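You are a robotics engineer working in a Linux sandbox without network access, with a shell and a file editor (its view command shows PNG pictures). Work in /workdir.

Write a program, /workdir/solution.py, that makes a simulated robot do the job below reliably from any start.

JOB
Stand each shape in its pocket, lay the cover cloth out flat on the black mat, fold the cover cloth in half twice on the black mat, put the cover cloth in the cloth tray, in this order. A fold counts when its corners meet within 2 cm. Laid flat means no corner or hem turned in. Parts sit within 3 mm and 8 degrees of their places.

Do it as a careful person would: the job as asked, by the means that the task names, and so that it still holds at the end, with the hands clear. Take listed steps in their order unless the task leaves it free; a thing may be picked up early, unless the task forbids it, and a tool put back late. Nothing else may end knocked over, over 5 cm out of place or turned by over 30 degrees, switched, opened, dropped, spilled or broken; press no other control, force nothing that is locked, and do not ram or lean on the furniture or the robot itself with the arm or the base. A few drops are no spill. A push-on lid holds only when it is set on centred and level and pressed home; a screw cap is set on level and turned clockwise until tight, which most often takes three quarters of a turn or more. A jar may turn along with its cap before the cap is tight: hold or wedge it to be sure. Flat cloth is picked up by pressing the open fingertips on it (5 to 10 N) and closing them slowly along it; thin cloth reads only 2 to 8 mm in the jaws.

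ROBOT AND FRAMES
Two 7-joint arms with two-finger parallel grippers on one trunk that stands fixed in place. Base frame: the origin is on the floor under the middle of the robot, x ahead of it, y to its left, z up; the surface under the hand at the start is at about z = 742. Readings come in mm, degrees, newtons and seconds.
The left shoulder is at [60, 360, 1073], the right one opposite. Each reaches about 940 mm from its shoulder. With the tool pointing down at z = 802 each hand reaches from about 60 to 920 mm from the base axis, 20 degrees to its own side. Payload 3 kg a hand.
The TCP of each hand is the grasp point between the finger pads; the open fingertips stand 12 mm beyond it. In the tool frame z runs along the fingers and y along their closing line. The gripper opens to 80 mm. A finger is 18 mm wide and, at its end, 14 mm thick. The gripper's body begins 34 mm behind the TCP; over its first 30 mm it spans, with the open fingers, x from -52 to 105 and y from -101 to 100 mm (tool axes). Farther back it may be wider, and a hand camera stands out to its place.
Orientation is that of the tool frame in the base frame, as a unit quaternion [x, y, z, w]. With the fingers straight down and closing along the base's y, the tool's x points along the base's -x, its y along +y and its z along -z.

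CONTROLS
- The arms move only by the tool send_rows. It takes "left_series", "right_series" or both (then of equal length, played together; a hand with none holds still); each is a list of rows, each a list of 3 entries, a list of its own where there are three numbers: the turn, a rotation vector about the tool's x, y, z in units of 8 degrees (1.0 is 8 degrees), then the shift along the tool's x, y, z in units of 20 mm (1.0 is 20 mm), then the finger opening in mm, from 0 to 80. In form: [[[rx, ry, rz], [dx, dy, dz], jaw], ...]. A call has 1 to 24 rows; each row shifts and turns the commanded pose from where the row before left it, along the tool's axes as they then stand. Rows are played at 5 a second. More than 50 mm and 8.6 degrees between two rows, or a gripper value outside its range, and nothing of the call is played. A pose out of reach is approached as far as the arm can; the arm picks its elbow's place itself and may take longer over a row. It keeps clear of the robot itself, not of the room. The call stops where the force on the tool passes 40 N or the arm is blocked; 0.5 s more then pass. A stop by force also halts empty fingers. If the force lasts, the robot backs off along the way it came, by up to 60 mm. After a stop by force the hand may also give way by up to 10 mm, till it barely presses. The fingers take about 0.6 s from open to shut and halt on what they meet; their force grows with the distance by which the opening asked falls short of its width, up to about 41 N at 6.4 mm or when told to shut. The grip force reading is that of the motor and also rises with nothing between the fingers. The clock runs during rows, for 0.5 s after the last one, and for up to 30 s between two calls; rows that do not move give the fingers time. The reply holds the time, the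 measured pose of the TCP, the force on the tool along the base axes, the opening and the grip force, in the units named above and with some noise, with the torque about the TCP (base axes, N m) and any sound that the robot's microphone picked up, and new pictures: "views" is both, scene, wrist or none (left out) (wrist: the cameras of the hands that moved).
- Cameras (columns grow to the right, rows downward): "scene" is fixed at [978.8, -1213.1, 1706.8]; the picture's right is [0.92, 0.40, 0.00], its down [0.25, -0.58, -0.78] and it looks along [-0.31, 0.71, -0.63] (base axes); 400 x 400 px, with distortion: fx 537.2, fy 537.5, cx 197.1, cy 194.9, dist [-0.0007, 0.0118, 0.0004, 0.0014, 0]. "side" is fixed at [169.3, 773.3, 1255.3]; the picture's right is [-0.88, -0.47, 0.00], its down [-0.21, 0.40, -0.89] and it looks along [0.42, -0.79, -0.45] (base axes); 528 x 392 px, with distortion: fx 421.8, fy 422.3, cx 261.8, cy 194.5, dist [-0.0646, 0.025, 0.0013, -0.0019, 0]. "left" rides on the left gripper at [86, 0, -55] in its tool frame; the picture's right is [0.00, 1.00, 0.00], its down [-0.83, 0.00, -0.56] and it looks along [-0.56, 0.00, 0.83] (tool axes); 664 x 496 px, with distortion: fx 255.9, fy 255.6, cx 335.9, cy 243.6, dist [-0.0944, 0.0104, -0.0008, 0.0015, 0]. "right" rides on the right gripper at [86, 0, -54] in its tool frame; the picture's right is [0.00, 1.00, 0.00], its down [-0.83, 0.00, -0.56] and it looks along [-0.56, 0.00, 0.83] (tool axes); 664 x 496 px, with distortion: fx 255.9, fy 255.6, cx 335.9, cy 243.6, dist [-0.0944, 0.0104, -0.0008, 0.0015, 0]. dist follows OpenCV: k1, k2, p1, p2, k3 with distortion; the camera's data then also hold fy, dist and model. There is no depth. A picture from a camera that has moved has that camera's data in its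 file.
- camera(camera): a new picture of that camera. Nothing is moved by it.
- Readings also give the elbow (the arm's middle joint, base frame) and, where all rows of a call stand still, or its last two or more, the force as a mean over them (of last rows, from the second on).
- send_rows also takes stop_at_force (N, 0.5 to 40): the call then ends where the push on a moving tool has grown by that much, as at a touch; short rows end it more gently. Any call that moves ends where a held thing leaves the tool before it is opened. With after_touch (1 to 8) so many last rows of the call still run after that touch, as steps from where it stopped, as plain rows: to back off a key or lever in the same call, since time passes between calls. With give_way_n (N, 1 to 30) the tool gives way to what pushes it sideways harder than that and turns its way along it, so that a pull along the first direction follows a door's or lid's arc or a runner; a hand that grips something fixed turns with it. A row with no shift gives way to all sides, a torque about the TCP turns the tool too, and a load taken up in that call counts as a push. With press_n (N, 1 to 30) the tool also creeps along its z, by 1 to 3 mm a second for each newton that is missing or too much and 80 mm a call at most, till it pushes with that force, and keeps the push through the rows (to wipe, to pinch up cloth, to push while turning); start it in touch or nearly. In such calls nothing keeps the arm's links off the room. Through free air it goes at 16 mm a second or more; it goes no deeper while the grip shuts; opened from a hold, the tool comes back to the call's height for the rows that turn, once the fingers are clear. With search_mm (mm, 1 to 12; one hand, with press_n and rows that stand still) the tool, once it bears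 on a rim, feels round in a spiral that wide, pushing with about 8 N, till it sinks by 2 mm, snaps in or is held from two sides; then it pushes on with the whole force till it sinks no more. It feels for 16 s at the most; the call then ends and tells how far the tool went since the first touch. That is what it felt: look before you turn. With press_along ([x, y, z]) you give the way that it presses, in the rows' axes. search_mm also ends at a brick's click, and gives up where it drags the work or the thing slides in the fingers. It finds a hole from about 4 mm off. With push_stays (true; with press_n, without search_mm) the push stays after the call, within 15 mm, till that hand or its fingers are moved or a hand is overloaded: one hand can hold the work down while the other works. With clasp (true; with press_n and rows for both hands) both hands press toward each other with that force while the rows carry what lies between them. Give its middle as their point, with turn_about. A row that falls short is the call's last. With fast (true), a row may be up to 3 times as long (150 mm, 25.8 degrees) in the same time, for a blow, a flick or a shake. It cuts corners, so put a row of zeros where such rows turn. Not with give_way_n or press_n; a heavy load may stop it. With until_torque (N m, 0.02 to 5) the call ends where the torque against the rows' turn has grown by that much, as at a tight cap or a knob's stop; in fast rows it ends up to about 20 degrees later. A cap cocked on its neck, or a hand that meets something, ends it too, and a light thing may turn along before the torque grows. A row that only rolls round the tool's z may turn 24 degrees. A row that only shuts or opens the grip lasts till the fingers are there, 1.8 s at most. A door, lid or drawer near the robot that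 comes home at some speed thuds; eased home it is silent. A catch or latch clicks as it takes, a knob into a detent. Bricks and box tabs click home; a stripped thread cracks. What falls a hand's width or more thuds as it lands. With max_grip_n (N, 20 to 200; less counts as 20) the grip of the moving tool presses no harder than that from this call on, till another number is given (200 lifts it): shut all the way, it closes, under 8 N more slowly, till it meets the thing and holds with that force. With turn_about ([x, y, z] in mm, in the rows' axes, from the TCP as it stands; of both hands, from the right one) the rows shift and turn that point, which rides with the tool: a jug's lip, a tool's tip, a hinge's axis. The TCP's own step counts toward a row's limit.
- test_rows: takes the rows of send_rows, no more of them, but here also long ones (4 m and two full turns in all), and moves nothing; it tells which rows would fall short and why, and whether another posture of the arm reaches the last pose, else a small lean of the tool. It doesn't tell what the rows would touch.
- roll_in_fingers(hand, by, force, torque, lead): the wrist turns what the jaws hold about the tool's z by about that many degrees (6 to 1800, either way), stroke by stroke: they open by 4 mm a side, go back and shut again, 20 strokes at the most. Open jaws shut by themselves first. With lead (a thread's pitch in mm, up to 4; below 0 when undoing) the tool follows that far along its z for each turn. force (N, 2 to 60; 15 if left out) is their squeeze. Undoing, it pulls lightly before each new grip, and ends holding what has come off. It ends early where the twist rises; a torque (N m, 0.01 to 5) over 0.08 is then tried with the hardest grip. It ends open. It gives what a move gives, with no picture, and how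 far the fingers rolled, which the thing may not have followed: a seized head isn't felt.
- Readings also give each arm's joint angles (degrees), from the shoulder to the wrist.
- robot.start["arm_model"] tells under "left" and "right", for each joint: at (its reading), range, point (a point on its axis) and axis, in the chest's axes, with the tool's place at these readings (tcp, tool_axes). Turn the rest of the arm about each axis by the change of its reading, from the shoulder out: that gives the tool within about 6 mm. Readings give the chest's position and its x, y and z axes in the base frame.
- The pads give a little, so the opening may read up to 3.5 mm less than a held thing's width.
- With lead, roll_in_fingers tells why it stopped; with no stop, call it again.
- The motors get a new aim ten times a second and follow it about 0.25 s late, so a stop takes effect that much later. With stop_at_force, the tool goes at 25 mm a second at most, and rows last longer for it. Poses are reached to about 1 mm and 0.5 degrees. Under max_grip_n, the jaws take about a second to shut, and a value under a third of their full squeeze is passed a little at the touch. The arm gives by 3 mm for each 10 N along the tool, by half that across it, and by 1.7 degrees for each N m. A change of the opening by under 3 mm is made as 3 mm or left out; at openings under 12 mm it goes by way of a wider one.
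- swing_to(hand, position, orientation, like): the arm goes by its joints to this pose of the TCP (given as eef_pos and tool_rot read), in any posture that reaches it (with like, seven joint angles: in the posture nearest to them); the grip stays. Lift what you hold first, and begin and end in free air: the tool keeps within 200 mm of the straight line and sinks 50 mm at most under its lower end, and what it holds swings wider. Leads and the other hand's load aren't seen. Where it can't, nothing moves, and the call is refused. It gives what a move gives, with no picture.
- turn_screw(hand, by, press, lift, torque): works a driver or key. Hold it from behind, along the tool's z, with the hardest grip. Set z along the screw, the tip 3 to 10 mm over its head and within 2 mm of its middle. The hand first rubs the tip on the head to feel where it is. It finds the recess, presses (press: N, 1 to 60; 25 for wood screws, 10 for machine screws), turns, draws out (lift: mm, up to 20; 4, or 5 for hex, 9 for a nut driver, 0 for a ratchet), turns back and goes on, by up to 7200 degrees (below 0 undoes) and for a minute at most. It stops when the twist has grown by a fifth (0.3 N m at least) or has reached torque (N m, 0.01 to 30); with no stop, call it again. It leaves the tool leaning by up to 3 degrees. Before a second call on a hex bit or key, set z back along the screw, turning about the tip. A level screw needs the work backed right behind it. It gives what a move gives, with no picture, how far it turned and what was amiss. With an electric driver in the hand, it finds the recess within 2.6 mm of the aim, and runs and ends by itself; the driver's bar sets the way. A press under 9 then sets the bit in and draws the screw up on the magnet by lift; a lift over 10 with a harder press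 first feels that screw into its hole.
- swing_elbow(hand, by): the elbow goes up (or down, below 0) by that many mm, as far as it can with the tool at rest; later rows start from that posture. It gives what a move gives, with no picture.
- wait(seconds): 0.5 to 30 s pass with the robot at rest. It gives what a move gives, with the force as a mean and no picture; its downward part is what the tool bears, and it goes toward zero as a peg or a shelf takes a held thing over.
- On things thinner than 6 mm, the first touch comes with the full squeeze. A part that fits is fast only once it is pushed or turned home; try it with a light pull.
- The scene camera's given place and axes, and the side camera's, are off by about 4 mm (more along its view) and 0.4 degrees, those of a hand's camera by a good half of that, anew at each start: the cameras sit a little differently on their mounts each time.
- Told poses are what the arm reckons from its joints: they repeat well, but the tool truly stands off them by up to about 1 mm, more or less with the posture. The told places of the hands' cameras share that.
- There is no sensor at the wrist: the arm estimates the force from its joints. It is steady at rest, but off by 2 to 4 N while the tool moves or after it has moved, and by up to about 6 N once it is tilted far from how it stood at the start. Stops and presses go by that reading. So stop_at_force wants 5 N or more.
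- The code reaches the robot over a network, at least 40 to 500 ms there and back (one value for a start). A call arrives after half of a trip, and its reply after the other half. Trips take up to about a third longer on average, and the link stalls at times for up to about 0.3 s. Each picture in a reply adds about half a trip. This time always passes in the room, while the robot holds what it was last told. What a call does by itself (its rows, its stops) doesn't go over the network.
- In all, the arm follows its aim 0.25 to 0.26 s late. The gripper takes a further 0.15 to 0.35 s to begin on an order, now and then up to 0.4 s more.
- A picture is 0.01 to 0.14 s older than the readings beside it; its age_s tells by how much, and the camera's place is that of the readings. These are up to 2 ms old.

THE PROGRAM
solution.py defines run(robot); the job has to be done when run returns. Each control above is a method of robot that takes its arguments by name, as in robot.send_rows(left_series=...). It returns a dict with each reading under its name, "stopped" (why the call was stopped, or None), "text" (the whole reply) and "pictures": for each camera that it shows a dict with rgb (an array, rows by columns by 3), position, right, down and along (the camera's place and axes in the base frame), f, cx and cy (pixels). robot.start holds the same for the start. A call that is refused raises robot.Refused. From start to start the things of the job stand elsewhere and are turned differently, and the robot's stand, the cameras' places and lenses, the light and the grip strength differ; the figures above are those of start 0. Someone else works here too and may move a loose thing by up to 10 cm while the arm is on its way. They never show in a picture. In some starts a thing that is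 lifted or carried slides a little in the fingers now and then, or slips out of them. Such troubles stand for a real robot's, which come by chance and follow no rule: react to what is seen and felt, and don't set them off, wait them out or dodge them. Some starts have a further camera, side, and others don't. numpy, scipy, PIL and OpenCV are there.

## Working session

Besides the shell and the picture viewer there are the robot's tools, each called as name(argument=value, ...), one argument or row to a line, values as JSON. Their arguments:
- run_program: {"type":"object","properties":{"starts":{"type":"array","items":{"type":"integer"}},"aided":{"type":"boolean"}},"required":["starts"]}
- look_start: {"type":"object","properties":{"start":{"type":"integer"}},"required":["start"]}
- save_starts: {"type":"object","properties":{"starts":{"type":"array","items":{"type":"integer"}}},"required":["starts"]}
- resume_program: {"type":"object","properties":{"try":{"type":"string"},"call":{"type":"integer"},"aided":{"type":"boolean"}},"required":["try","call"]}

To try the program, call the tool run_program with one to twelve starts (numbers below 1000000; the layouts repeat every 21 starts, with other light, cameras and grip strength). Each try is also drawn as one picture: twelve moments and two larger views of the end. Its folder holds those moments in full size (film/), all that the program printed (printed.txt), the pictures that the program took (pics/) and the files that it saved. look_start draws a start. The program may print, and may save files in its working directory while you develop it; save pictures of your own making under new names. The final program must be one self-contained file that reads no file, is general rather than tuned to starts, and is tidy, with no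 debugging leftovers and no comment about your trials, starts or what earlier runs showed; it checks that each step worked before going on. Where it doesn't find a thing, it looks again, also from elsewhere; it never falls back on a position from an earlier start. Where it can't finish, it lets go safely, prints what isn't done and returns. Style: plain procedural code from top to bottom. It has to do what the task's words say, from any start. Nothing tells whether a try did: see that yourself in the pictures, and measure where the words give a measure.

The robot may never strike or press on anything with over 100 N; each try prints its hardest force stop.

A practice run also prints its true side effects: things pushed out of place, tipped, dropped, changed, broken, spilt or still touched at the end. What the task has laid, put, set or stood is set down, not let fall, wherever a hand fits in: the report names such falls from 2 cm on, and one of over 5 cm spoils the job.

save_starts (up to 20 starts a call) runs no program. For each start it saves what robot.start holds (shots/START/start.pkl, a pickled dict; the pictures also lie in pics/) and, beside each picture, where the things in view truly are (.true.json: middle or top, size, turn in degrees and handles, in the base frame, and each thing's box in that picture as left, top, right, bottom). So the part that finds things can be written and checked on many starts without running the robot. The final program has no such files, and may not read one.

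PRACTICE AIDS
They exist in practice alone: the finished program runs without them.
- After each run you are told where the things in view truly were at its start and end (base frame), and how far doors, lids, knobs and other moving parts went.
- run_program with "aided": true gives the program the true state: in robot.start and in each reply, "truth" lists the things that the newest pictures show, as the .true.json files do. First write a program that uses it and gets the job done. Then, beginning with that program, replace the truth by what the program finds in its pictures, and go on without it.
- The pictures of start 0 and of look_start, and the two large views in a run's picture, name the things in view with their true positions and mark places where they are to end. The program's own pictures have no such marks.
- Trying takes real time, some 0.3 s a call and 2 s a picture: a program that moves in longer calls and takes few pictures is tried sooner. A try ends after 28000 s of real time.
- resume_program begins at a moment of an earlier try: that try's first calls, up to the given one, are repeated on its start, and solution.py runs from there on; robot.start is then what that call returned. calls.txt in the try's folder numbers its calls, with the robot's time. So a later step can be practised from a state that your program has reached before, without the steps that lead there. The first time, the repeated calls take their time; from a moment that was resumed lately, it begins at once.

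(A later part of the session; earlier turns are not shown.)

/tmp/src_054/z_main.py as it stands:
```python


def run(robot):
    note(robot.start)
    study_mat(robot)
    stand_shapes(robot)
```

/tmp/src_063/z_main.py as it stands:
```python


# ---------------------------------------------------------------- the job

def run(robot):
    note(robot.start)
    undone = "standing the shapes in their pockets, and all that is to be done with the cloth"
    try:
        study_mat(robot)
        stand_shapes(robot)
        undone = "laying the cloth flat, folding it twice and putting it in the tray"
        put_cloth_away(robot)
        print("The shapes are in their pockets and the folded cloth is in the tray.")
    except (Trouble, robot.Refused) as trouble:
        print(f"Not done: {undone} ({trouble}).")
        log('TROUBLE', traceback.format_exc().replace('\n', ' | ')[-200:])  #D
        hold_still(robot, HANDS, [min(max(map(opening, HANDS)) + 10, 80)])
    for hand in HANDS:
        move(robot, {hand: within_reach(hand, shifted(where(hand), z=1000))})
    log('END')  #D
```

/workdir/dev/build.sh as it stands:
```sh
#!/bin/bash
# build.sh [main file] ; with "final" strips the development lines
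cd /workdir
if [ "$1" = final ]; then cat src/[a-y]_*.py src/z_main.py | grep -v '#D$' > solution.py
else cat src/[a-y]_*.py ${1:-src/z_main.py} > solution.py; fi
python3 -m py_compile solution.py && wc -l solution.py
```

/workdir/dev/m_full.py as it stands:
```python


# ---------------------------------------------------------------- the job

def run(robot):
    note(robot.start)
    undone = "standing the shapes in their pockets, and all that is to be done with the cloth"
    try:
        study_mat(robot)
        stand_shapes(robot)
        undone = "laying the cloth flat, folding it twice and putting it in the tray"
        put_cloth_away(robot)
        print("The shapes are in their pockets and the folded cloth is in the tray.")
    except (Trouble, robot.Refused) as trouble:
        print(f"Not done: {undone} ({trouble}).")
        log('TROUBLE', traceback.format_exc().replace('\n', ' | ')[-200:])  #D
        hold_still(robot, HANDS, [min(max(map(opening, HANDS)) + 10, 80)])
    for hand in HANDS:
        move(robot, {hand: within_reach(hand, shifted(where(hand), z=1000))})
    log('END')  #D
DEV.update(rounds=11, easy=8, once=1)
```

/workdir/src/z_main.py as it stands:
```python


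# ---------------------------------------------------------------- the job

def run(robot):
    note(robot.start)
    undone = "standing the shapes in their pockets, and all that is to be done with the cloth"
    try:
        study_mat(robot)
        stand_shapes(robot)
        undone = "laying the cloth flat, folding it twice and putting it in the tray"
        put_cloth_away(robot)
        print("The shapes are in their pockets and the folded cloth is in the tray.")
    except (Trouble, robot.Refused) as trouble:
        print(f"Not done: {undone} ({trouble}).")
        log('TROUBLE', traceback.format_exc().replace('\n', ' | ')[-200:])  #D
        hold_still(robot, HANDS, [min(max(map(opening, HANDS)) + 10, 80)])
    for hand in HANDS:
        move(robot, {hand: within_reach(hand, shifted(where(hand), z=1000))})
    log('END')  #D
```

```bash
cd /workdir; sed -n 420,605p src/c_cloth.py
```

```text
def lies_flat(outline, slack):
    corners, stray = fit_corners(outline)
    log('FLAT?', corners, side_lengths(corners), stray, int(1000 * spread(outline)))  #D
    return stray < 11 + slack and spread(outline) > 0.962 and abs(outline - PLACES["mat"]).max() < MAT_HALF


def lay_flat(robot):
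    """Spreads the cloth by two tips, over and over, until it lies on the mat as a full square, and gives its corners.

    Laid away from the robot, it offers the corners of its free edge. Held by those, it is laid toward the robot
    with the pinched hem over the table's edge, where that falls open, and is then drawn back onto the mat.
    """
    homeward, misses, tried = False, 0, []
    for count in range(24):
        if count >= DEV.get('rounds', 99): break  #D
        count += DEV.get('easy', 0)  #D
        try:
            outline = draw_onto_mat(robot) if homeward else view_cloth(robot)
            if lies_flat(outline, max(count - 10, 0)):
                return fit_corners(outline)[0]
            bite = 27 if spread(outline) < 0.62 else 46
            spots, beyond = choose_hem(outline, bite, tried, misses % 4 == 3)
            fresh, homeward, misses = not homeward, False, misses + (spread(outline) > 0.7)
            if spots is None:
                trail_out(robot, outline)
                continue
            tried += spots
            pinch(robot, hover_over(robot, spots), 41, 10)
            gap = stretch(robot)
            if abs(gap - CORNER_GAP) < 9:
                homeward, misses = fresh and beyond and spread(outline) > 0.55, 0
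            end = np.array([PLACES["table edge"] - 14 if homeward else max(PLACES["mat"][0] + 145, 730), cloth_home()[1]])
            swing_down(robot, end, -AHEAD if homeward else AHEAD, gap, CLOTH_SIDE - bite)
            hold_still(robot, HANDS, [40])
            tried = [where(hand)[:2] for hand in HANDS]
            go(robot, {hand: within_reach(hand, shifted(where(hand), z=850)) for hand in HANDS})
        except Trouble as trouble:
            print("Starting over with the cloth:", trouble)
            log('TROUBLE', trouble)  #D
            homeward = False
            put_cloth_down(robot)
    raise Trouble("the cloth does not lie flat")


# ---------------------------------------------------------------- folding the cloth and putting it away

def folded_corners(outline, length, width):
    """The corners of the folded cloth, which has to be a neat oblong of this size."""
    corners, stray = fit_corners(outline)
    log('FLAT?', int(width), corners, side_lengths(corners), stray)  #D
    excess = side_lengths(corners) - [length, width] * 2
    if stray > 15 or excess.max() > 15 or excess.min() < -30:
        raise Trouble("the fold is not neat")
    return corners


def fold(robot, corners, doubled):
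    """Folds the cloth's far half and near half together, and gives its new corners.

    The hands lift the middle, lower both halves beyond the table's edge and draw them up over it onto the mat, which
    lays them neatly on each other.
    """
    far_left, near_left, near_right, far_right = corners
    left, right = (far_left + near_left) / 2 - AHEAD, (far_right + near_right) / 2 - AHEAD
    across = unit(right - left)
    spots = [left + (15 if doubled else 11) * across, right - 11 * across]
    if doubled:
        pinch_doubled(robot, hover_over(robot, spots))
    else:
        pinch(robot, hover_over(robot, spots), 41, 10)
    held = {hand: where(hand) for hand in HANDS}
    middle, facing, gap = pair_at(spots[0], spots[1] + across)
    edge = PLACES["table edge"]
    stops = [(edge - 35, 955), (edge - 35, 900), (edge - 35, 810), (edge + 10, 785), (edge + 60, 772), (PLACES["mat"][0] + 10, 768)]
    path = [pair(np.array([x, middle[1]]), z, -90, gap, held=held) for x, z in stops]
    go(robot, in_step([pair(middle, z, facing, gap, held=held) for z in (830, 955)] + path[:1]), step=22)
    note(robot.wait(seconds=1.0))
    log('HANG', true_cloth(), READINGS['left_wrist_force'])  #D
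    check_hold(HANDS)
    go(robot, in_step(path[1:]), step=20)
    check_hold(HANDS)
    release(robot, HANDS, 32, (46 if doubled else 36) * AHEAD)
    return folded_corners(view_cloth(robot), CLOTH_SIDE / 2, CLOTH_SIDE / 2 if doubled else CLOTH_SIDE)


def check_corners_meet(robot, corner, middle):
    """Looks closely at where the cloth's four corners lie on each other: they show as teeth if they are apart."""
    way = heading(corner - middle)
    yaw = wrist_yaw("right", way, corner)
    stand_aside(robot, "left")
    travel(robot, "right", within_reach("right", pose(corner - 60 * toward(way) + 50 * toward(yaw), 830, yaw, jaw=80)))
    outline = cloth_outline([look(robot, "right")], MAT_Z + 4, corner)
    outline = outline[np.linalg.norm(outline - corner, axis=1) < 50]
    if len(outline) < 20:
        raise Trouble("the corners are not where they were seen")
    first, last = (outline[np.argmax(outline @ toward(way + turn))] for turn in (-31, 31))
    log('MEET', norm(first - last), first, last, true_spread())  #D
    if norm(first - last) > 18:
        raise Trouble("the corners do not meet")


def turn_cloth(robot, corners, spot, turn):
    """Slides the folded cloth to a spot under the fingertips, turning it by an angle, and gives its outline."""
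    far_left, _, _, far_right = corners
    start = pose(corners.mean(0), PINCH_Z, heading(far_left - far_right))
    stand_aside(robot, "left")
    travel(robot, "right", shifted(start, z=850, jaw=80))
    press(robot, {"right": start}, 80, 8)
    move(robot, {"right": pose(spot, where("right")[2], start[3] + turn)}, step=12, press_n=8)
    go(robot, {"right": within_reach("right", shifted(where("right"), z=850))})
    return view_cloth(robot)


def plan_carry():
    """Where the folded cloth's middle is to lie, and the heading along which it is drawn into the tray from there.

    That is as near to one of the tray's diagonals as the room on the table allows.
    """
    tray, plans = PLACES["tray"], []
    for side, angle in itertools.product((-1, 1), range(20, 43, 2)):
        goal, way = placed((84, 74 * side), tray), tray[2] + side * angle
        spot = goal - (250 / toward(angle)[0] + 118) * toward(way)
        xs = placed(132 * CIRCLE[::6], np.append(spot, way))[:, 0]
        excess = max(PLACES["table edge"] - 20 - xs.min(), xs.max() - PLACES["mat"][0] - MAT_HALF - 25,
                     15 - spare_reach("right", pose(spot, PINCH_Z)), 0)
        plans.append((angle - excess / 2, side, angle, spot, way, goal))
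    log('CARRY', max(plans))  #D
    return max(plans)[3:]


def carry_to_tray(robot, corners):
    """Takes the folded cloth from both sides of the corner where its folds meet, and draws it over the rim into the tray."""
    locate_tray(robot)
    tray = PLACES["tray"]
    spot, way, goal = plan_carry()
    outline = turn_cloth(robot, corners, spot, wrap(way - heading(corners[3] - corners[1])))
    corners = folded_corners(outline, CLOTH_SIDE / 2, CLOTH_SIDE / 2)
    diagonal = unit(corners[np.argmax(corners @ toward(way))] - corners.mean(0))
    spot = outline[np.argmax(outline @ diagonal)] - 14 * diagonal
    yaw = 30 + wrap(heading(diagonal) - 30, 180)
    travel(robot, "right", pose(spot, 850, yaw, jaw=56))
    pinch(robot, {"right": pose(spot, PINCH_Z, yaw)}, 56, 6)
    if DEV.get('looks'): look(robot, 'right')  #D
    path = [pose(spot, 775, yaw), pose(spot + 25 * diagonal, 797, yaw)]
    yaw += wrap(heading(goal - tray[:2]) - yaw, 180)
    path += [pose(tray[:2] + share * (goal - tray[:2]), z, yaw) for share, z in ((-0.1, 795), (0.5, 782), (1, LAY_Z + 2))]
    go(robot, {"right": path}, step=15)
    check_hold(["right"])
    hold_still(robot, ["right"], [22, 22])
    go(robot, {"right": shifted(where("right"), z=850)}, step=15)
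    outline = cloth_outline([locate_tray(robot)], MAT_Z + 7, tray[:2])
    log('INTRAY', true_cloth(), int(1000 * spread(outline)))  #D
    if not lies_over(outline, "tray", TRAY).all() or spread(outline) < 0.2:
        raise Trouble("the cloth does not lie neatly in the tray")
    check_corners_meet(robot, outline[np.argmax(np.linalg.norm(outline - goal, axis=1))], goal)


def fetch_cloth(robot):
    """Brings the cloth back onto the mat if it lies in the tray."""
    for _ in range(4):
        picture = locate_tray(robot)
        floor = at_height(placed(floor_grid(-TRAY[0], TRAY[0], 5.0, 0)[..., :2], PLACES["tray"]), MAT_Z + 7)
        if sample(picture, colour_mask(picture, CLOTH_COLOUR), floor).mean() < 0.1:
            return
        trail_out(robot, cloth_outline([picture], MAT_Z + 7, PLACES["tray"][:2]))


def put_cloth_away(robot):
    """Lays the cloth flat, folds it twice and puts it in the tray; from the beginning again if a step goes amiss."""
    for _ in range(5):
        try:
            fetch_cloth(robot)
            corners = lay_flat(robot)
            corners = fold(robot, corners, doubled=False)
            outline = turn_cloth(robot, corners, cloth_home() * [1, 0.8], -5 - heading(corners[0] - corners[3]))
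            corners = fold(robot, folded_corners(outline, CLOTH_SIDE, CLOTH_SIDE / 2), doubled=True)
            check_corners_meet(robot, corners[1], corners[3])
            carry_to_tray(robot, corners)
            return
        except Trouble as trouble:
            print("Starting over with the cloth:", trouble)
            log('TROUBLE', trouble)  #D
            if DEV.get('once'): return  #D
            put_cloth_down(robot)
    raise Trouble("the cloth is not neatly folded in the tray")
```

```bash
cd /workdir; sed -n 1,330p src/b_shapes.py
```

```text
# ---------------------------------------------------------------- finding the board and the shapes

BOARD = rectangle(124, 62)
BOARD_TOP = 760.0
POCKET_FLOOR = 746.0
POCKET_PLAY = 2.0
UPRIGHT_REACH = 782.0       # from the shoulder, with the fingers straight down
CIRCLE = toward(np.arange(0, 360, 15))
CENTRED = set()             # the shapes that were seen from close by to stand in the middle of their pockets
TAKEN = []                  # a shape's name for each time that it was reached for

# Outlines lie as they do in the board. A colour is a hue, its range and the least saturation.
# A shape looks the same after a turn by its period. Grips are the headings along which fingers may close,
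# and sides are those that face down when it has fallen over.
SHAPES = {
    "square": dict(outline=rectangle(14, 14), height=45, colour=(8, 8, 0.55),
                   pocket=(-93, 31), period=90, grips=(0,), sides=(0,)),
    "thick cylinder": dict(outline=20 * CIRCLE, height=36, colour=(225, 18, 0.55),
                           pocket=(-31, 31), period=15, grips=(0,), sides=(0,)),
    "hexagon": dict(outline=19 * CIRCLE[::4], height=42, colour=(47, 10, 0.66),
                    pocket=(31, 31), period=60, grips=(90,), sides=(90,)),
    "triangle": dict(outline=22 * CIRCLE[6::8], height=40, colour=(114, 28, 0.55),
                     pocket=(93, 31), period=120, grips=(90,), sides=(270,)),
    "thin cylinder": dict(outline=12 * CIRCLE, height=50, colour=(25, 8, 0.68),
                          pocket=(-93, -31), period=15, grips=(0,), sides=(0,)),
    "slab": dict(outline=rectangle(9, 22), height=36, colour=(299, 25, 0.5),
                 pocket=(-31, -31), period=180, grips=(0, 90), sides=(0, 90)),
    "diamond": dict(outline=CIRCLE[::6] * [14, 23], height=40, colour=(342, 18, 0.36),
                    pocket=(31, -31), period=180, grips=(31.3, -31.3), sides=(31.3,)),
    "oval": dict(outline=CIRCLE * [13.5, 22], height=38, colour=(181, 18, 0.55),
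                 pocket=(93, -31), period=180, grips=(0,), sides=(0,)),
}


def pocket_place(name, board):
    return np.append(placed(SHAPES[name]["pocket"], board), board[2])


def is_round(name):
    return SHAPES[name]["period"] < 30


def board_edges():
    """Points on the rims of the board and its pockets, with normals that point to the lighter side."""
    points, normals = along_sides(BOARD, 8)
    for shape in SHAPES.values():
        rim, out = along_sides(shape["outline"], 6)
        points = np.vstack([points, rim + POCKET_PLAY * out + shape["pocket"]])
        normals = np.vstack([normals, out])
    return points, normals


def shape_pixels(picture, names=SHAPES):
    coloured = np.any([colour_mask(picture, SHAPES[name]["colour"]) for name in names], 0)
    return cv2.morphologyEx(coloured.astype(np.uint8), cv2.MORPH_OPEN, disc(2))


def fit_board(picture, board):
    """Draws a guess of the board's place onto the edges in view. Also gives the share of them that fit.

    The board may be propped up by the mat; how much higher it seems is noted in the picture.
    """
    points, normals = board_edges()
    on_rim = (abs(points) >= BOARD[0]).any(1)
    plain = picture["free"] * (1 - shape_pixels(picture))
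    yellowness = 20 + picture["colour"] @ [0.5, 0.5, -0.8]
    guess = np.append(board, 0.0)
    for search in (8, 5, 3, 2):
        ways, arms = placed(normals, (0, 0, guess[2])), placed(points, (0, 0, guess[2]))
        slants = ((arms + guess[:2] - picture["position"][:2]) * ways).sum(1) / (picture["position"][2] - BOARD_TOP)
        wall_shows = (slants < 0) == on_rim
        offsets = np.arange(-search - 2, search + 2.1, 0.5)
        probes = at_height(placed(points[:, None] + normals[:, None] * offsets[:, None], guess), BOARD_TOP + guess[3])
        probes[on_rim & wall_shows, :, 2] += TABLE_Z - BOARD_TOP
        shade = np.where(on_rim[:, None], sample(picture, yellowness, probes), sample(picture, picture["grey"], probes))
        shade = cv2.GaussianBlur(shade, (5, 1), 1.0)
        step = shade[:, 6:-2] - shade[:, 2:-6]
        found, strength = peak_offsets(np.where(on_rim[:, None], abs(step), step), offsets[4:-4])
        in_view = sample(picture, plain, probes).min(1) > 0.5
        good = in_view & (strength > 0.07 * shade.mean(1) + 1) & (abs(found) < search - 0.3)
        levers = np.column_stack([ways, np.radians(arms[:, 0] * ways[:, 1] - arms[:, 1] * ways[:, 0]), slants])
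        change = np.zeros(4)
        for _ in range(5):
            weights = good * np.where(wall_shows, 0.5, 1) / np.hypot(1, (found - levers @ change) / (search / 5))
            weighted = levers.T * (weights / (1 + slants ** 2)) ** 2
            change = np.linalg.solve(weighted @ levers + 0.2 * np.eye(4), weighted @ found - [0, 0, 0, 0.2 * guess[3]])
        guess += change
    picture["board rise"] = guess[3]
    DEV['dz'] = guess[3]  #D
    return guess[:3], float((good & (abs(found - levers @ change) < 1.2)).sum() / (in_view.sum() + 15))


def locate_board(picture):
    """Searches a picture for eight pockets, each either dark or filled by its own shape."""
    cell = 3.0
    grid = floor_grid((250, -150), (1120, 650), cell, BOARD_TOP)
    grey = cv2.medianBlur(sample(picture, np.where(picture["free"], picture["grey"], 255), grid), 3)
    grey[grey == 0] = 255
    covered = cv2.dilate(sample(picture, shape_pixels(picture), grid), disc(1)) > 0.5
    filled = cv2.morphologyEx(grey * ~covered, cv2.MORPH_CLOSE, disc(9))
    dark = (grey < 0.75 * filled) & (filled < 0.55 * np.percentile(picture["grey"], 85)) & ~covered
    signs = []
    for shape in SHAPES.values():
        top = at_height(grid[..., :2], POCKET_FLOOR + shape["height"] - 8)
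        sign = np.maximum(dark, 1.5 * sample(picture, colour_mask(picture, shape["colour"]), top))
        signs.append(cv2.GaussianBlur(sign, (0, 0), 2.5) - cv2.GaussianBlur(sign, (0, 0), 9))
    guesses = []
    for yaw in range(0, 360, 4):
        score = 0
        for name, sign in zip(SHAPES, signs):
            row, column = pocket_place(name, (0, 0, yaw))[:2] / cell
            score = score + cv2.warpAffine(sign, np.array([[1, 0, -column], [0, 1, -row]]), sign.shape[::-1])
        guesses.append((score.max(), *grid[np.unravel_index(score.argmax(), score.shape)][:2], yaw))
    best = max(guesses)
    flipped = max(guess for guess in guesses if abs(wrap(guess[3] - best[3])) > 160)
    fits = [(fit_board(picture, guess[1:]), guess[0]) for guess in (best, flipped)]
    return max(fits, key=lambda fit: fit[0][1] + fit[1] / 8)[0]


def body(name, side=None):
    """A shape's corners above the middle of its foot, standing or else lying on the side that faces that heading."""
    shape = SHAPES[name]
    corners = np.vstack([at_height(shape["outline"], 0), at_height(shape["outline"], shape["height"])])
    if side is None:
        return corners
    down, across = corners[:, :2] @ toward(side), corners[:, :2] @ toward(side + 90)
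    return np.column_stack([corners[:, 2] - shape["height"] / 2, across, down.max() - down])


def sharpest_edge(picture, ring):
    """Moves each point of a ring of pixels in or out to where the colour changes fastest."""
    normals, offsets = side_normals(ring), np.arange(-3.5, 3.6, 0.5)
    probes = (ring[:, None] + normals[:, None] * offsets[:, None]).astype(np.float32)
    colours = cv2.remap(picture["colour"], probes[..., 0], probes[..., 1], cv2.INTER_LINEAR)
    colours -= 0.75 * colours.mean(2, keepdims=True)
    change = np.linalg.norm(colours[:, 2:] - colours[:, :-2], axis=2)
    return ring + normals * peak_offsets(change, offsets[1:-1])[0][:, None]


def blobs(picture, name):
    """Patches of a shape's colour: the rays to points round each, and whether nothing hides its edge there."""
    mask = cv2.morphologyEx(colour_mask(picture, SHAPES[name]["colour"]).astype(np.uint8), cv2.MORPH_OPEN, disc(1))
    hidden = cv2.dilate(shape_pixels(picture, SHAPES.keys() - {name}), disc(4)) | (picture["free"] == 0)
    found = []
    for contour in cv2.findContours(mask, cv2.RETR_EXTERNAL, cv2.CHAIN_APPROX_NONE)[0]:
        if cv2.contourArea(contour) > 120:
            pixels = ring_points(hull(contour[:, 0]), 48)
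            columns, rows = np.round(pixels).astype(int).T
            rays = pixel_rays(picture, sharpest_edge(picture, pixels))
            found.append(dict(middle=rays.mean(0), rays=rays, sure=hidden[rows, columns] == 0))
    return found


def outline_misfit(picture, blob, corners):
    """By how many mm the outline of these corners passes the patch, at each point round it."""
    outline = hull(to_rays(picture, corners))
    normals = side_normals(outline)
    misfit = ((outline * normals).sum(1) - blob["rays"] @ normals.T).min(1)
    misfit *= depth_at(picture, blob["middle"], corners[:, 2].mean())
    return np.where(blob["sure"] | (misfit < 0), misfit, 0.05 * misfit)


def resting_misfit(place, picture, blob, corners, rim):
    """The misfit of a body at a place; below a pocket's rim it shows only through the opening."""
    corners = np.column_stack([placed(corners[:, :2], place), corners[:, 2]])
    misfit = outline_misfit(picture, blob, corners)
    if rim is None:
        return misfit
    return np.minimum(misfit, outline_misfit(picture, blob, np.vstack([corners[corners[:, 2] > BOARD_TOP], rim])))


def fit_resting(picture, blob, name, foot, side, yaws, rim=None):
    """The reading of a patch as a shape that rests in the given way."""
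    corners = body(name, side) + [0, 0, foot]
    middle = onto_plane(picture, blob["middle"], (corners[:, 2].max() + (foot if rim is None else BOARD_TOP)) / 2)
    args = (picture, blob, corners, rim)
    guesses = sorted(([*middle, yaw] for yaw in yaws), key=lambda place: norm(resting_misfit(place, *args)))
    best = min((least_squares(resting_misfit, guess, args=args, loss="soft_l1", max_nfev=15) for guess in guesses[:2]),
               key=lambda fit: fit.cost)
    misfit = np.sqrt(2 * best.cost / max(blob["sure"].sum(), 1)) + 2 * (1 - blob["sure"].mean()) ** 2
    return dict(place=best.x, misfit=float(misfit), foot=foot, side=side, seated=rim is not None)


def pocket_rim(name):
    outline = SHAPES[name]["outline"]
    after = side_normals(outline)
    before = np.roll(after, 1, 0)
    return outline + POCKET_PLAY * (before + after) / (1 + (before * after).sum(1, keepdims=True))


def read_blob(picture, blob, name):
    """The likeliest reading of a patch: the shape in its pocket, standing elsewhere or, failing those, lying."""
    shape, pocket = SHAPES[name], pocket_place(name, PLACES["board"])
    middle = onto_plane(picture, blob["middle"], BOARD_TOP + 5)
    readings = []
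    if norm(middle - pocket[:2]) < 30:
        rise = float(np.clip(picture.get("board rise", 0), -2, 3))
        rim = at_height(placed(pocket_rim(name), pocket), BOARD_TOP + rise)
        seated = fit_resting(picture, blob, name, POCKET_FLOOR + rise, None, [pocket[2]], rim)
        if norm((seated["place"] - pocket)[:2]) < 6:
            readings.append((seated["misfit"] - 0.6, seated))
    feet = [MAT_Z if abs(middle - PLACES["mat"]).max() < MAT_HALF else TABLE_Z]
    if gap_between(placed(BOARD, PLACES["board"]), middle + CIRCLE) < 0:
        feet.append(BOARD_TOP)
    for side, foot in itertools.product((None, *shape["sides"]), feet):
        doubt = 0 if side is None else 0.3
        if not any(score < 0.3 + doubt for score, _ in readings):
            reading = fit_resting(picture, blob, name, foot, side, range(0, shape["period"] if side is None else 360, 15))
            readings.append((reading["misfit"] + doubt, reading))
    return min(readings, key=lambda pair: pair[0])[1]


def find_shape(picture, name):
    """Where a shape is and how it rests, with the misfit of that reading; None if it isn't seen."""
    readings = []
    for blob in blobs(picture, name):
        x, y = onto_plane(picture, blob["middle"], BOARD_TOP)
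        size = np.ptp(blob["rays"] @ CIRCLE.T, axis=0).max() * depth_at(picture, blob["middle"], BOARD_TOP)
        if 20 < size < 110 and 200 < x < 1100 and -350 < y < 680:
            readings.append(read_blob(picture, blob, name))
    return min((reading for reading in readings if reading["misfit"] < 2.5), key=lambda r: r["misfit"], default=None)


def true_shape(name):  #D
    t = next((t for t in READINGS.get('truth') or [] if name[:6] in t['name']), {})  #D
    if t and name == 'triangle': t = dict(t, centre=(np.append(-5.5 * toward(t['yaw'] + 90), 0) + t['centre']).round(1).tolist())  #D
    return [t.get(k) for k in ('centre', 'yaw', 'tilt', 'foot_top_z')]  #D
def true_miss(name):  #D
    t, s = truth('shape board'), true_shape(name)  #D
    if not t or not s[0]: return None  #D
    m = np.array([*s[0][:2], s[1]]) - pocket_place(name, np.array([*t['centre'][:2], t['yaw']]))  #D
    return np.array([*m[:2], wrap(m[2], SHAPES[name]['period']), s[2], s[3][0]])  #D
def survey(robot):
    """Finds the board and the shapes, looking from further places as long as one is missing or in doubt."""
    stand_aside(robot, "right")
    edge = PLACES["mat"][1] + MAT_HALF
    views = [PLACES.get("board", np.array([720, edge + 170]))[:2] - [20, 0]]
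    views += [(x, edge + y) for x, y in ((520, 180), (390, 230), (620, 370), (560, 0), (790, 230), (370, 0))]
    pictures, boards = [], []
    for view in views:
        travel(robot, "left", within_reach("left", pose(view, 970, jaw=80)))
        straighten_arm(robot, "left")
        pictures.append(look(robot, "left"))
        boards.append(locate_board(pictures[-1]))
        board, share = max(boards, key=lambda fit: fit[1])
        log('BOARD', boards[-1], truth('shape board').get('centre'), truth('shape board').get('yaw'))  #D
        if share < 0.52:
            continue
        board_seen(board)
        for name in SHAPES:
            readings = filter(None, (find_shape(picture, name) for picture in pictures))
            PLACES[name] = min(readings, key=lambda reading: reading["misfit"], default=None)
        if all(PLACES[name] and PLACES[name]["misfit"] < 1 + 0.6 * PLACES[name]["seated"] for name in SHAPES):
            break
    if share < 0.52:
        raise Trouble("the board is not to be seen")
    for name in SHAPES: log('SHAPE', name, PLACES[name], true_shape(name))  #D
    things = [PLACES.get("table", mat_outline()), placed(BOARD, board)] + [footprint(name) for name in loose_shapes()]
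    PLACES["table"] = hull(np.vstack(things))


def board_seen(board):
    """Notes the board's place. If it has shifted without being dragged, it now belongs where it was put."""
    home = PLACES.setdefault("board home", board)
    before = PLACES.get("board", board)
    if norm((board - before)[:2]) > (45 if PLACES.pop("board unsure", False) else 20):
        PLACES["board home"] = home + board - before
        log('BOARD JUMP', before, board)  #D
    PLACES["board"] = board


def track_board(picture):
    board, share = fit_board(picture, PLACES["board"])
    log('BOARD', board, '%.2f' % share, truth('shape board').get('centre'), truth('shape board').get('yaw'))  #D
    if share < 0.45:
        raise Trouble("the board is not where it was seen")
    PLACES["board"] = board
    return board


def footprint(name):
    shape = PLACES[name]
    place = pocket_place(name, PLACES["board"]) if shape["seated"] else shape["place"]
    return placed(hull(body(name, shape["side"])[:, :2]), place)


def seated_shapes():
    return [name for name in SHAPES if PLACES.get(name) and PLACES[name]["seated"]]


def loose_shapes():
    return [name for name in SHAPES if PLACES.get(name) and not PLACES[name]["seated"]]


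def obstacles_for(name):
    return [placed(BOARD, PLACES["board"])] + [footprint(other) for other in SHAPES if other != name and PLACES[other]]


def free_spot(name, room=40, keep_out=()):
    """A place beside the mat with room round it, close to the shape and amid things seen to stand on the table."""
    obstacles, table = obstacles_for(name) + list(keep_out), PLACES["table"].astype(np.float32)
    merits = []
    for spot in floor_grid((300, PLACES["mat"][1] + MAT_HALF + 30), (800, 560), 15.0, 0)[..., :2].reshape(-1, 2):
        if cv2.pointPolygonTest(table, tuple(spot), True) > 10 and 350 < norm(spot - shoulder("left")[:2]) < 680:
            gap = min(gap_between(spot + 24 * CIRCLE[::3], outline) for outline in obstacles)
            merits.append((min(gap, room) - norm(spot - PLACES[name]["place"][:2]) / 25, *spot))
    if not merits:
        raise Trouble(f"there is no room to put the {name} down")
    return np.array(max(merits)[1:])


# ---------------------------------------------------------------- handling the shapes

GRIP_DEPTH = 5.0            # of the grasp point under a shape's top
CARRY_Z = 850.0


def grip_span(name, closing):
    """A shape's width along a heading of its own, and the middle of that width."""
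    extent = SHAPES[name]["outline"] @ toward(closing)
    return np.ptp(extent), toward(closing) * (extent.max() + extent.min()) / 2


def tilted_pose(spot, z, yaw, tilt, jaw=np.nan):
    """A pose of the left hand, tilted about its closing line; a tilt above zero lifts the camera."""
    middle = easy_yaw("left", spot)
    return pose(spot, z, middle + wrap(yaw - middle), -tilt * toward(yaw), jaw)
```

```bash
cd /workdir; sed -n 330,650p src/b_shapes.py
```

```text
def grip_pose(name, place, foot, grip, jaw=np.nan):
    """A grip is a closing heading on the shape, the side (90 or -90) that the camera faces, and a tilt."""
    closing, facing, tilt = grip
    spot = placed(grip_span(name, closing)[1], place)
    return tilted_pose(spot, foot + SHAPES[name]["height"] - GRIP_DEPTH, place[2] + closing + facing, tilt, jaw)


def hand_merit(name, target, width):
    """Mostly the room that the fingers have, less for a wrist turned far, a tilt or an arm folded tight."""
    twist = abs(target[3] - easy_yaw("left", target))
    spare = spare_reach("left", shifted(target, z=CARRY_Z))
    if twist > 145 or not 5 < spare < 507:
        return -np.inf
    obstacles = obstacles_for(name)
    if gap_between(obstacles[0], target[:2] + CIRCLE) < 0:
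        del obstacles[0]
    parts = [rectangle(10, 8) + [0, side * (width / 2 + 8)] for side in (-1, 1)]
    if target[4:6] @ toward(target[3]) > 5:
        parts.append(rectangle(45, 60) - [75, 0])
    room = min([gap_between(placed(part, target[[0, 1, 3]]), outline) for part in parts for outline in obstacles] + [12])
    return room - twist / 60 - norm(target[4:6]) / 4 - max(0, spare - 482) / 2


def grip_merit(name, place, grip):
    return hand_merit(name, grip_pose(name, place, TABLE_Z, grip), grip_span(name, grip[0])[0])


def like_grips(name, grip):
    """The grips that hold the shape just as the given one does."""
    return [(grip[0] + turn, *grip[1:]) for turn in range(0, 360, SHAPES[name]["period"])]


def plan_transfer(name, goal=None):
    """The merit of the best way to move a standing shape, with its grips at the start and at the goal."""
    plans = []
    for like in itertools.product(SHAPES[name]["grips"], (90, -90), (0, 25)):
        first, take = max((grip_merit(name, PLACES[name]["place"], grip), grip) for grip in like_grips(name, like))
        second, leave = first, None
        if goal is not None and like[2] == 0:
            second, leave = max((grip_merit(name, goal, grip), grip) for grip in like_grips(name, like))
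        elif like[2] and spare_reach("left", pose(PLACES[name]["place"], CARRY_Z)) < 482:
            continue
        plans.append((min(first, second + 3) + 0.2 * (first + second), take, leave))
    return max(plans, key=lambda plan: plan[0])


def holds_shape(name, grip):
    return -5 < opening("left") - grip_span(name, grip[0])[0] < 3


def look_closely(robot, name, target):
    """Reads a shape's place anew from above the given pose. Tells whether it still rests as it was thought to."""
    before = PLACES[name]
    travel(robot, "left", shifted(target, z=CARRY_Z, jaw=target[6]))
    shape = find_shape(look(robot, "left"), name)
    log('CLOSE', name, shape, true_shape(name))  #D
    if not shape:
        raise Trouble(f"the {name} is not where it was seen")
    period = SHAPES[name]["period"] if shape["side"] is None else 180
    shape["place"][2] = before["place"][2] + wrap(shape["place"][2] - before["place"][2], period)
    PLACES[name] = shape
    return norm(shape["place"] - before["place"]) < 15 and all(shape[key] == before[key] for key in ("side", "seated"))


def close_at(robot, target):
    go(robot, {"left": shifted(target, z=815, jaw=target[6])})
    go(robot, {"left": target}, step=10, stop_at_force=12)
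    hold_still(robot, ["left"], [0])
    if opening("left") < 12:
        raise Trouble("the fingers closed on nothing")


def let_go(robot):
    hold_still(robot, ["left"], [min(opening("left") + 8, 80)] * 2)
    go(robot, {"left": shifted(where("left"), z=CARRY_Z)})


def set_down(robot, name, target):
    """Lowers the held shape till it meets the table, lets go, and sees how it rests there."""
    travel(robot, "left", shifted(target, z=CARRY_Z))
    if opening("left") < 12:
        raise Trouble(f"the {name} has left the fingers")
    go(robot, {"left": shifted(target, up=28)}, step=25)
    move(robot, {"left": shifted(target, up=-10)}, step=5, stop_at_force=8)
    let_go(robot)
    look_closely(robot, name, pose(target, CARRY_Z, target[3]))


def seat_shape(robot, name, grip):
    """Carries the held shape to its pocket and lowers it to the pocket's floor, feeling for the way in if need be."""
    travel(robot, "left", shifted(grip_pose(name, pocket_place(name, PLACES["board"]), POCKET_FLOOR, grip), z=CARRY_Z))
    if not holds_shape(name, grip):
        raise Trouble(f"the {name} is not rightly in the fingers")
    target = grip_pose(name, pocket_place(name, track_board(look(robot, "left"))), POCKET_FLOOR, grip)
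    over_rim = shifted(target, up=BOARD_TOP - POCKET_FLOOR + 16)
    go(robot, {"left": [shifted(target, z=CARRY_Z - 5), over_rim]})
    move(robot, {"left": [shifted(over_rim, up=-4), shifted(target, up=-4)]}, step=5, stop_at_force=7)
    log('SEAT', name, (where('left') - target)[:6], true_shape(name))  #D
    if where("left")[2] > target[2] + 3:
        hold_still(robot, ["left"], [0] * 3, press_n=8, search_mm=4)
        log('SEARCHED', name, (where('left') - target)[:6])  #D
    if where("left")[2] > target[2] + 9:
        raise Trouble(f"the {name} does not go into its pocket")


def centre_shape(robot, name, grip):
    """Checks from above that a shape stands in its pocket, and sets it right if it stands askew there."""
    for _ in range(2):
        picture = look(robot, "left")
        pocket = pocket_place(name, track_board(picture))
        shape = find_shape(picture, name)
        if not (shape and shape["seated"]):
            raise Trouble(f"the {name} is not seen in its pocket")
        PLACES[name] = shape
        miss = shape["place"] - pocket
        miss[2] = 0 if is_round(name) else wrap(miss[2], SHAPES[name]["period"])
        log('CENTRE', name, miss, '%.2f' % shape['misfit'], 'true', true_miss(name))  #D
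        if norm(miss[:2]) < 1.8 and abs(miss[2]) < 4.5:
            break
        close_at(robot, grip_pose(name, pocket + miss, POCKET_FLOOR, grip))
        target = grip_pose(name, pocket, POCKET_FLOOR, grip)
        move(robot, {"left": [shifted(where("left"), up=2), shifted(target, up=2), target]}, stop_at_force=10)
        let_go(robot)
    CENTRED.add(name)


def transfer_shape(robot, name, keep_out=()):
    """Moves a standing shape into its pocket; or aside, if it stands in the given areas or too near the shoulder."""
    merit, take, leave = plan_transfer(name, None if keep_out else pocket_place(name, PLACES["board"]))
    log('TRANSFER', name, merit, take, leave)  #D
    TAKEN.append(name)
    if merit == -np.inf:
        raise Trouble(f"the {name} is out of reach")
    jaw = grip_span(name, take[0])[0] + float(np.clip(grip_merit(name, PLACES[name]["place"], take) + 3, 8, 14))
    if not look_closely(robot, name, grip_pose(name, PLACES[name]["place"], TABLE_Z, take, jaw)):
        return
    CENTRED.discard(name)
    start = grip_pose(name, PLACES[name]["place"], PLACES[name]["foot"], take)
    close_at(robot, start)
    if leave:
        try:
            seat_shape(robot, name, leave)
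            let_go(robot)
            centre_shape(robot, name, leave)
            return
        except Trouble:
            if ASKED_JAW["left"] > 0 or opening("left") < 12:
                raise
    spot = free_spot(name, keep_out=keep_out)
    yaw = np.clip(start[3], easy_yaw("left", spot) - 110, easy_yaw("left", spot) + 110)
    set_down(robot, name, tilted_pose(spot, TABLE_Z + SHAPES[name]["height"] - GRIP_DEPTH, yaw, take[2]))
    if leave:
        raise Trouble(f"the {name} had to be put down again")


def fallen_grip(name, turn, tilt):
    """A grip on a fallen shape: across the end that is to be its top if the camera is down, else in the middle."""
    shape = PLACES[name]
    length, width, height = np.ptp(body(name, shape["side"]), axis=0)
    yaw = shape["place"][2] + turn
    spot = shape["place"][:2] - toward(yaw) * (length / 2 - GRIP_DEPTH) * (tilt < 0)
    return tilted_pose(spot, shape["foot"] + max(height / 2, 17 + abs(tilt) / 10), yaw, tilt, (length if turn % 180 else width) + 14)


def raise_shape(robot, name, keep_out=()):
    """Tips a fallen shape upright. Without room for that, or if it is only in the way, it is laid down elsewhere."""
    options = [(turn, tilt) for turn in (0, 90, 180, 270) for tilt in (0, 25)] + ([] if keep_out else [(0, -20), (180, -20)])
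    grips = [fallen_grip(name, *option) for option in options]
    merits = [hand_merit(name, grip, grip[6] - 14) + 12 * (tilt < 0) for grip, (_, tilt) in zip(grips, options)]
    turn, tilt = options[int(np.argmax(merits))]
    log('RAISE', name, turn, tilt, np.array(merits))  #D
    TAKEN.append(name)
    if max(merits) == -np.inf:
        raise Trouble(f"the {name} is out of reach")
    if not look_closely(robot, name, fallen_grip(name, turn, tilt)):
        return
    start = fallen_grip(name, turn, tilt)
    close_at(robot, start)
    spot = free_spot(name, 40 if keep_out else 110, keep_out)
    if tilt < 0:
        set_down(robot, name, tilted_pose(spot, TABLE_Z + SHAPES[name]["height"] - GRIP_DEPTH, -70, 57))
    else:
        set_down(robot, name, tilted_pose(spot, start[2] - PLACES[name]["foot"] + TABLE_Z, -(turn % 180), tilt))


def pocket_distance(name, board):
    return norm(pocket_place(name, board)[:2] - shoulder("left")[:2])


def seated_grip(name, boards):
    """The merit of the best grip on a shape in its pocket, for all these places of the board, and that grip."""
    likes = itertools.product(SHAPES[name]["grips"], (90, -90), [0])
    return max((min(grip_merit(name, pocket_place(name, board), grip) for board in boards), grip)
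               for like in likes for grip in like_grips(name, like))


def hover_over_pocket(robot, name, grip):
    target = grip_pose(name, pocket_place(name, PLACES["board"]), POCKET_FLOOR, grip)
    travel(robot, "left", shifted(target, z=CARRY_Z, jaw=grip_span(name, grip[0])[0] + 9))


def drag_board(robot, goal):
    """Slides the board to a place, holding it by a shape that already stands in it."""
    board = PLACES["board"]
    goal = np.append(goal[:2], board[2] + wrap(goal[2] - board[2]))
    way = heading(goal - board)
    handles = []
    for name in seated_shapes():
        ahead, aside = placed(pocket_place(name, board)[:2] - board[:2], (0, 0, -way))
        merit, grip = seated_grip(name, (board, (board + goal) / 2, goal))
        slack = 30 - ahead / 5 if is_round(name) else 5 * (name in ("oval", "hexagon"))
        handles.append((merit - abs(aside) / 15 - slack, name, grip))
    merit, name, grip = max(handles, default=(-np.inf, None, None))
    log('DRAG', board, goal, merit, name, grip)  #D
    if merit == -np.inf:
        raise Trouble("the board cannot be got hold of")
    hover_over_pocket(robot, name, grip)
    start = grip_pose(name, pocket_place(name, track_board(look(robot, "left"))), POCKET_FLOOR, grip)
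    close_at(robot, shifted(start, z=BOARD_TOP + 21))
    CENTRED.discard(name)
    end = grip_pose(name, pocket_place(name, goal), POCKET_FLOOR, grip)
    move(robot, {"left": shifted(end, z=where("left")[2])}, step=8, stop_at_force=20)
    PLACES["board"] = goal + (where("left") - end)[[0, 1, 3]]
    let_go(robot)
    board, share = locate_board(look(robot, "left"))
    log('BOARD dragged', board, share, truth('shape board').get('centre'), truth('shape board').get('yaw'))  #D
    if share < 0.45 or norm((board - PLACES["board"])[:2]) > 40:
        PLACES["board unsure"] = True
        raise Trouble("the board is not where it was dragged")
    PLACES["board"] = board
    centre_shape(robot, name, grip)


def mat_overlap(outline):
    return max(0.0, 8 - gap_between(outline, mat_outline()))


def bring_board_nearer(robot, names):
    """One step toward having these shapes' pockets within reach: clears the board's way, or drags it."""
    board = PLACES["board"]
    plans = []
    for shift in itertools.product(range(-260, 1, 10), range(-60, 51, 10), (-15, 0, 15)):
        goal = board + shift
        if max(pocket_distance(name, goal) for name in names) < UPRIGHT_REACH - 15:
            swept = hull(np.vstack([placed(BOARD, board), placed(BOARD, goal)]))
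            in_way = [name for name in loose_shapes() if gap_between(footprint(name), swept) < 14]
            cost = norm(shift) + abs(shift[2]) + 30 * len(in_way)
            plans.append((cost + 10 * (mat_overlap(swept) + mat_overlap(placed(BOARD, goal))), shift, in_way, swept))
    if not plans:
        raise Trouble("the board is out of reach")
    _, shift, in_way, swept = min(plans, key=lambda plan: plan[0])
    standing = [name for name in in_way if PLACES[name]["side"] is None]
    if standing:
        transfer_shape(robot, max(standing, key=lambda name: plan_transfer(name)[0]), [swept])
    elif in_way:
        raise_shape(robot, in_way[0], [swept])
    else:
        drag_board(robot, board + shift)


def settle_board(robot):
    """Leaves the board close to where it belongs, and as far off the mat as that allows."""
    home = PLACES["board home"]
    shifts = itertools.product(range(-36, 37, 6), range(-36, 37, 6), range(-18, 19, 6))
    goal = min((home + shift for shift in shifts if norm(shift[:2]) <= 37),
               key=lambda place: mat_overlap(placed(BOARD, place)) + norm(place - home) / 8)
    for leeway in (12, 15, 20, np.inf):
        board = PLACES["board"]
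        if (norm((board - home)[:2]) < 44 and abs(wrap(board[2] - home[2])) < 24
                and mat_overlap(placed(BOARD, board)) < mat_overlap(placed(BOARD, goal)) + leeway):
            return
        drag_board(robot, goal)
    raise Trouble("the board is not back in its place")


def next_shape_step(robot):
    """Does the most pressing thing for the shapes in sight. Tells whether there was anything to do."""
    board = PLACES["board"]
    fallen = sorted((name for name in loose_shapes() if PLACES[name]["side"] is not None), key=TAKEN.count)
    on_board = [name for name in fallen if gap_between(footprint(name), placed(BOARD, board)) < 0]
    waiting = [name for name in SHAPES if PLACES[name] and name not in fallen + list(CENTRED & set(seated_shapes()))]
    near = [name for name in waiting if pocket_distance(name, board) < UPRIGHT_REACH]
    unchecked = [name for name in near if PLACES[name]["seated"]]
    if on_board:
        raise_shape(robot, on_board[0], [placed(BOARD, board)])
    elif unchecked:
        _, grip = seated_grip(unchecked[0], [board])
        hover_over_pocket(robot, unchecked[0], grip)
        centre_shape(robot, unchecked[0], grip)
    elif near:
        merits = [plan_transfer(name, pocket_place(name, board))[0] - SHAPES[name]["height"] / 4 - 2 * TAKEN.count(name)
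                  for name in near]
        transfer_shape(robot, near[int(np.argmax(merits))])
    elif fallen:
        raise_shape(robot, fallen[0])
    elif waiting:
        bring_board_nearer(robot, waiting)
    return bool(fallen or waiting)


def stand_shapes(robot):
    """Goes on until a fresh survey shows every shape in its pocket."""
    for _ in range(16):
        try:
            survey(robot)
            if len(CENTRED & set(seated_shapes())) == len(SHAPES):
                settle_board(robot)
                log('SHAPES DONE', [true_miss(n) for n in SHAPES])  #D
                return
            for _ in range(20):
                if len(TAKEN) > 45 or not next_shape_step(robot):
                    break
        except Trouble as trouble:
            print("Looking again:", trouble)
            log('TROUBLE', trouble)  #D
            if ASKED_JAW.get("left") == 0 and opening("left") > 12:
                move(robot, {"left": shifted(where("left"), z=TABLE_Z)}, step=10, stop_at_force=8)
                let_go(robot)
    raise Trouble("not all shapes are in their pockets with the board in its place")
```

```bash
cd /workdir; sed -i 's/DEV.update(rounds=11, easy=8, once=1)/DEV.update(rounds=12, easy=4, once=1)/' dev/m_full.py; dev/build.sh dev/m_full.py; cp -r src /tmp/src_073
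```

```text
1723 solution.py
```

run_program(
  starts=[13,7],
  aided=true,
)

```text
start 13: the program ran to its end; ended at 544 s after 320 calls; force stops 0; side effects: none; picture: runs/073_start13/film.png
truly, at the start (base frame, mm): shape board middle [776.0, 190.0, 750.0], turned 66.0 degrees; square prism middle [570.0, 229.0, 762.0], turned -63.0 degrees; thick cylinder middle [408.0, 118.0, 758.0], turned -74.0 degrees; hexagonal prism middle [516.0, 55.0, 761.0], turned 102.0 degrees; triangular prism middle [458.0, 321.0, 760.0], turned -152.0 degrees; thin cylinder middle [586.0, 56.0, 765.0], turned -137.0 degrees; flat slab middle [431.0, 52.0, 758.0], turned 177.0 degrees; diamond prism middle [419.0, 237.0, 760.0], turned -156.0 degrees; oval prism middle [597.0, 153.0, 759.0], turned -113.0 degrees; cover cloth middle [619.0, -231.0, 762.0], its own corners [[520.0, -147.0, 746.0], [559.0, -299.0, 743.0], [606.0, -269.0, 775.0], [685.0, -139.0, 745.0]], 28% lying open; black mat top [580.0, -220.0, 742.0], turned -90.0 degrees; cloth tray top [580.0, -637.0, 744.0], turned -91.0 degrees
truly, at the end (base frame, mm): shape board middle [763.0, 205.0, 750.0], turned 68.0 degrees; square prism middle [700.0, 130.0, 768.0], turned -21.0 degrees; thick cylinder middle [722.0, 189.0, 764.0], turned -60.0 degrees; hexagonal prism middle [746.0, 245.0, 767.0], turned 128.0 degrees; triangular prism middle [768.0, 298.0, 766.0], turned -173.0 degrees; thin cylinder middle [757.0, 107.0, 771.0], turned -132.0 degrees; flat slab middle [781.0, 165.0, 764.0], turned -112.0 degrees; diamond prism middle [803.0, 221.0, 766.0], turned -112.0 degrees; oval prism middle [828.0, 280.0, 765.0], turned -112.0 degrees; cover cloth middle [568.0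, -163.0, 745.0], its own corners [[696.0, -42.0, 744.0], [694.0, -44.0, 743.0], [395.0, -84.0, 744.0], [400.0, -84.0, 745.0]], 47% lying open; black mat top [580.0, -220.0, 742.0], turned -90.0 degrees; cloth tray top [580.0, -637.0, 744.0], turned -91.0 degrees; cloth tray middle [580.0, -637.0, 757.0], turned -91.0 degrees
Starting over with the cloth: the fold is not neat
The shapes are in their pockets and the folded cloth is in the tray.

start 7: the program ran to its end; ended at 657 s after 352 calls; force stops 0; side effects: none; picture: runs/073_start7/film.png
truly, at the start (base frame, mm): shape board middle [762.0, 213.0, 750.0], turned -96.0 degrees; square prism middle [544.0, 75.0, 762.0], turned 171.0 degrees; thick cylinder middle [451.0, 98.0, 758.0], turned -11.0 degrees; hexagonal prism middle [626.0, 114.0, 761.0], turned 137.0 degrees; triangular prism middle [465.0, 255.0, 760.0], turned 2.0 degrees; thin cylinder middle [461.0, 42.0, 765.0], turned 98.0 degrees; flat slab middle [485.0, 149.0, 758.0], turned 81.0 degrees; diamond prism middle [544.0, 165.0, 760.0], turned 170.0 degrees; oval prism middle [641.0, 210.0, 759.0], turned 11.0 degrees; cover cloth middle [591.0, -222.0, 763.0], its own corners [[461.0, -207.0, 743.0], [570.0, -308.0, 743.0], [590.0, -229.0, 788.0], [593.0, -80.0, 743.0]], 30% lying open; black mat top [630.0, -220.0, 742.0], turned -90.0 degrees; cloth tray top [677.0, -607.0, 744.0], turned -100.0 degrees
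truly, at the end (base frame, mm): shape board middle [762.0, 213.0, 750.0], turned -96.0 degrees; square prism middle [801.0, 302.0, 768.0], turned -96.0 degrees; thick cylinder middle [795.0, 241.0, 764.0], turned 28.0 degrees; hexagonal prism middle [790.0, 180.0, 767.0], turned 144.0 degrees; triangular prism middle [781.0, 122.0, 766.0], turned 24.0 degrees; thin cylinder middle [740.0, 308.0, 771.0], turned 138.0 degrees; flat slab middle [733.0, 246.0, 764.0], turned 84.0 degrees; diamond prism middle [727.0, 185.0, 766.0], turned -95.0 degrees; oval prism middle [722.0, 124.0, 765.0], turned 85.0 degrees; cover cloth middle [611.0, -164.0, 746.0], its own corners [[441.0, -101.0, 745.0], [439.0, -106.0, 743.0], [711.0, -28.0, 743.0], [705.0, -29.0, 745.0]], 45% lying open; black mat top [630.0, -220.0, 742.0], turned -90.0 degrees; cloth tray top [677.0, -607.0, 744.0], turned -100.0 degrees; cloth tray middle [677.0, -607.0, 757.0], turned -100.0 degrees
Starting over with the cloth: the fold is not neat
The shapes are in their pockets and the folded cloth is in the tray.
```

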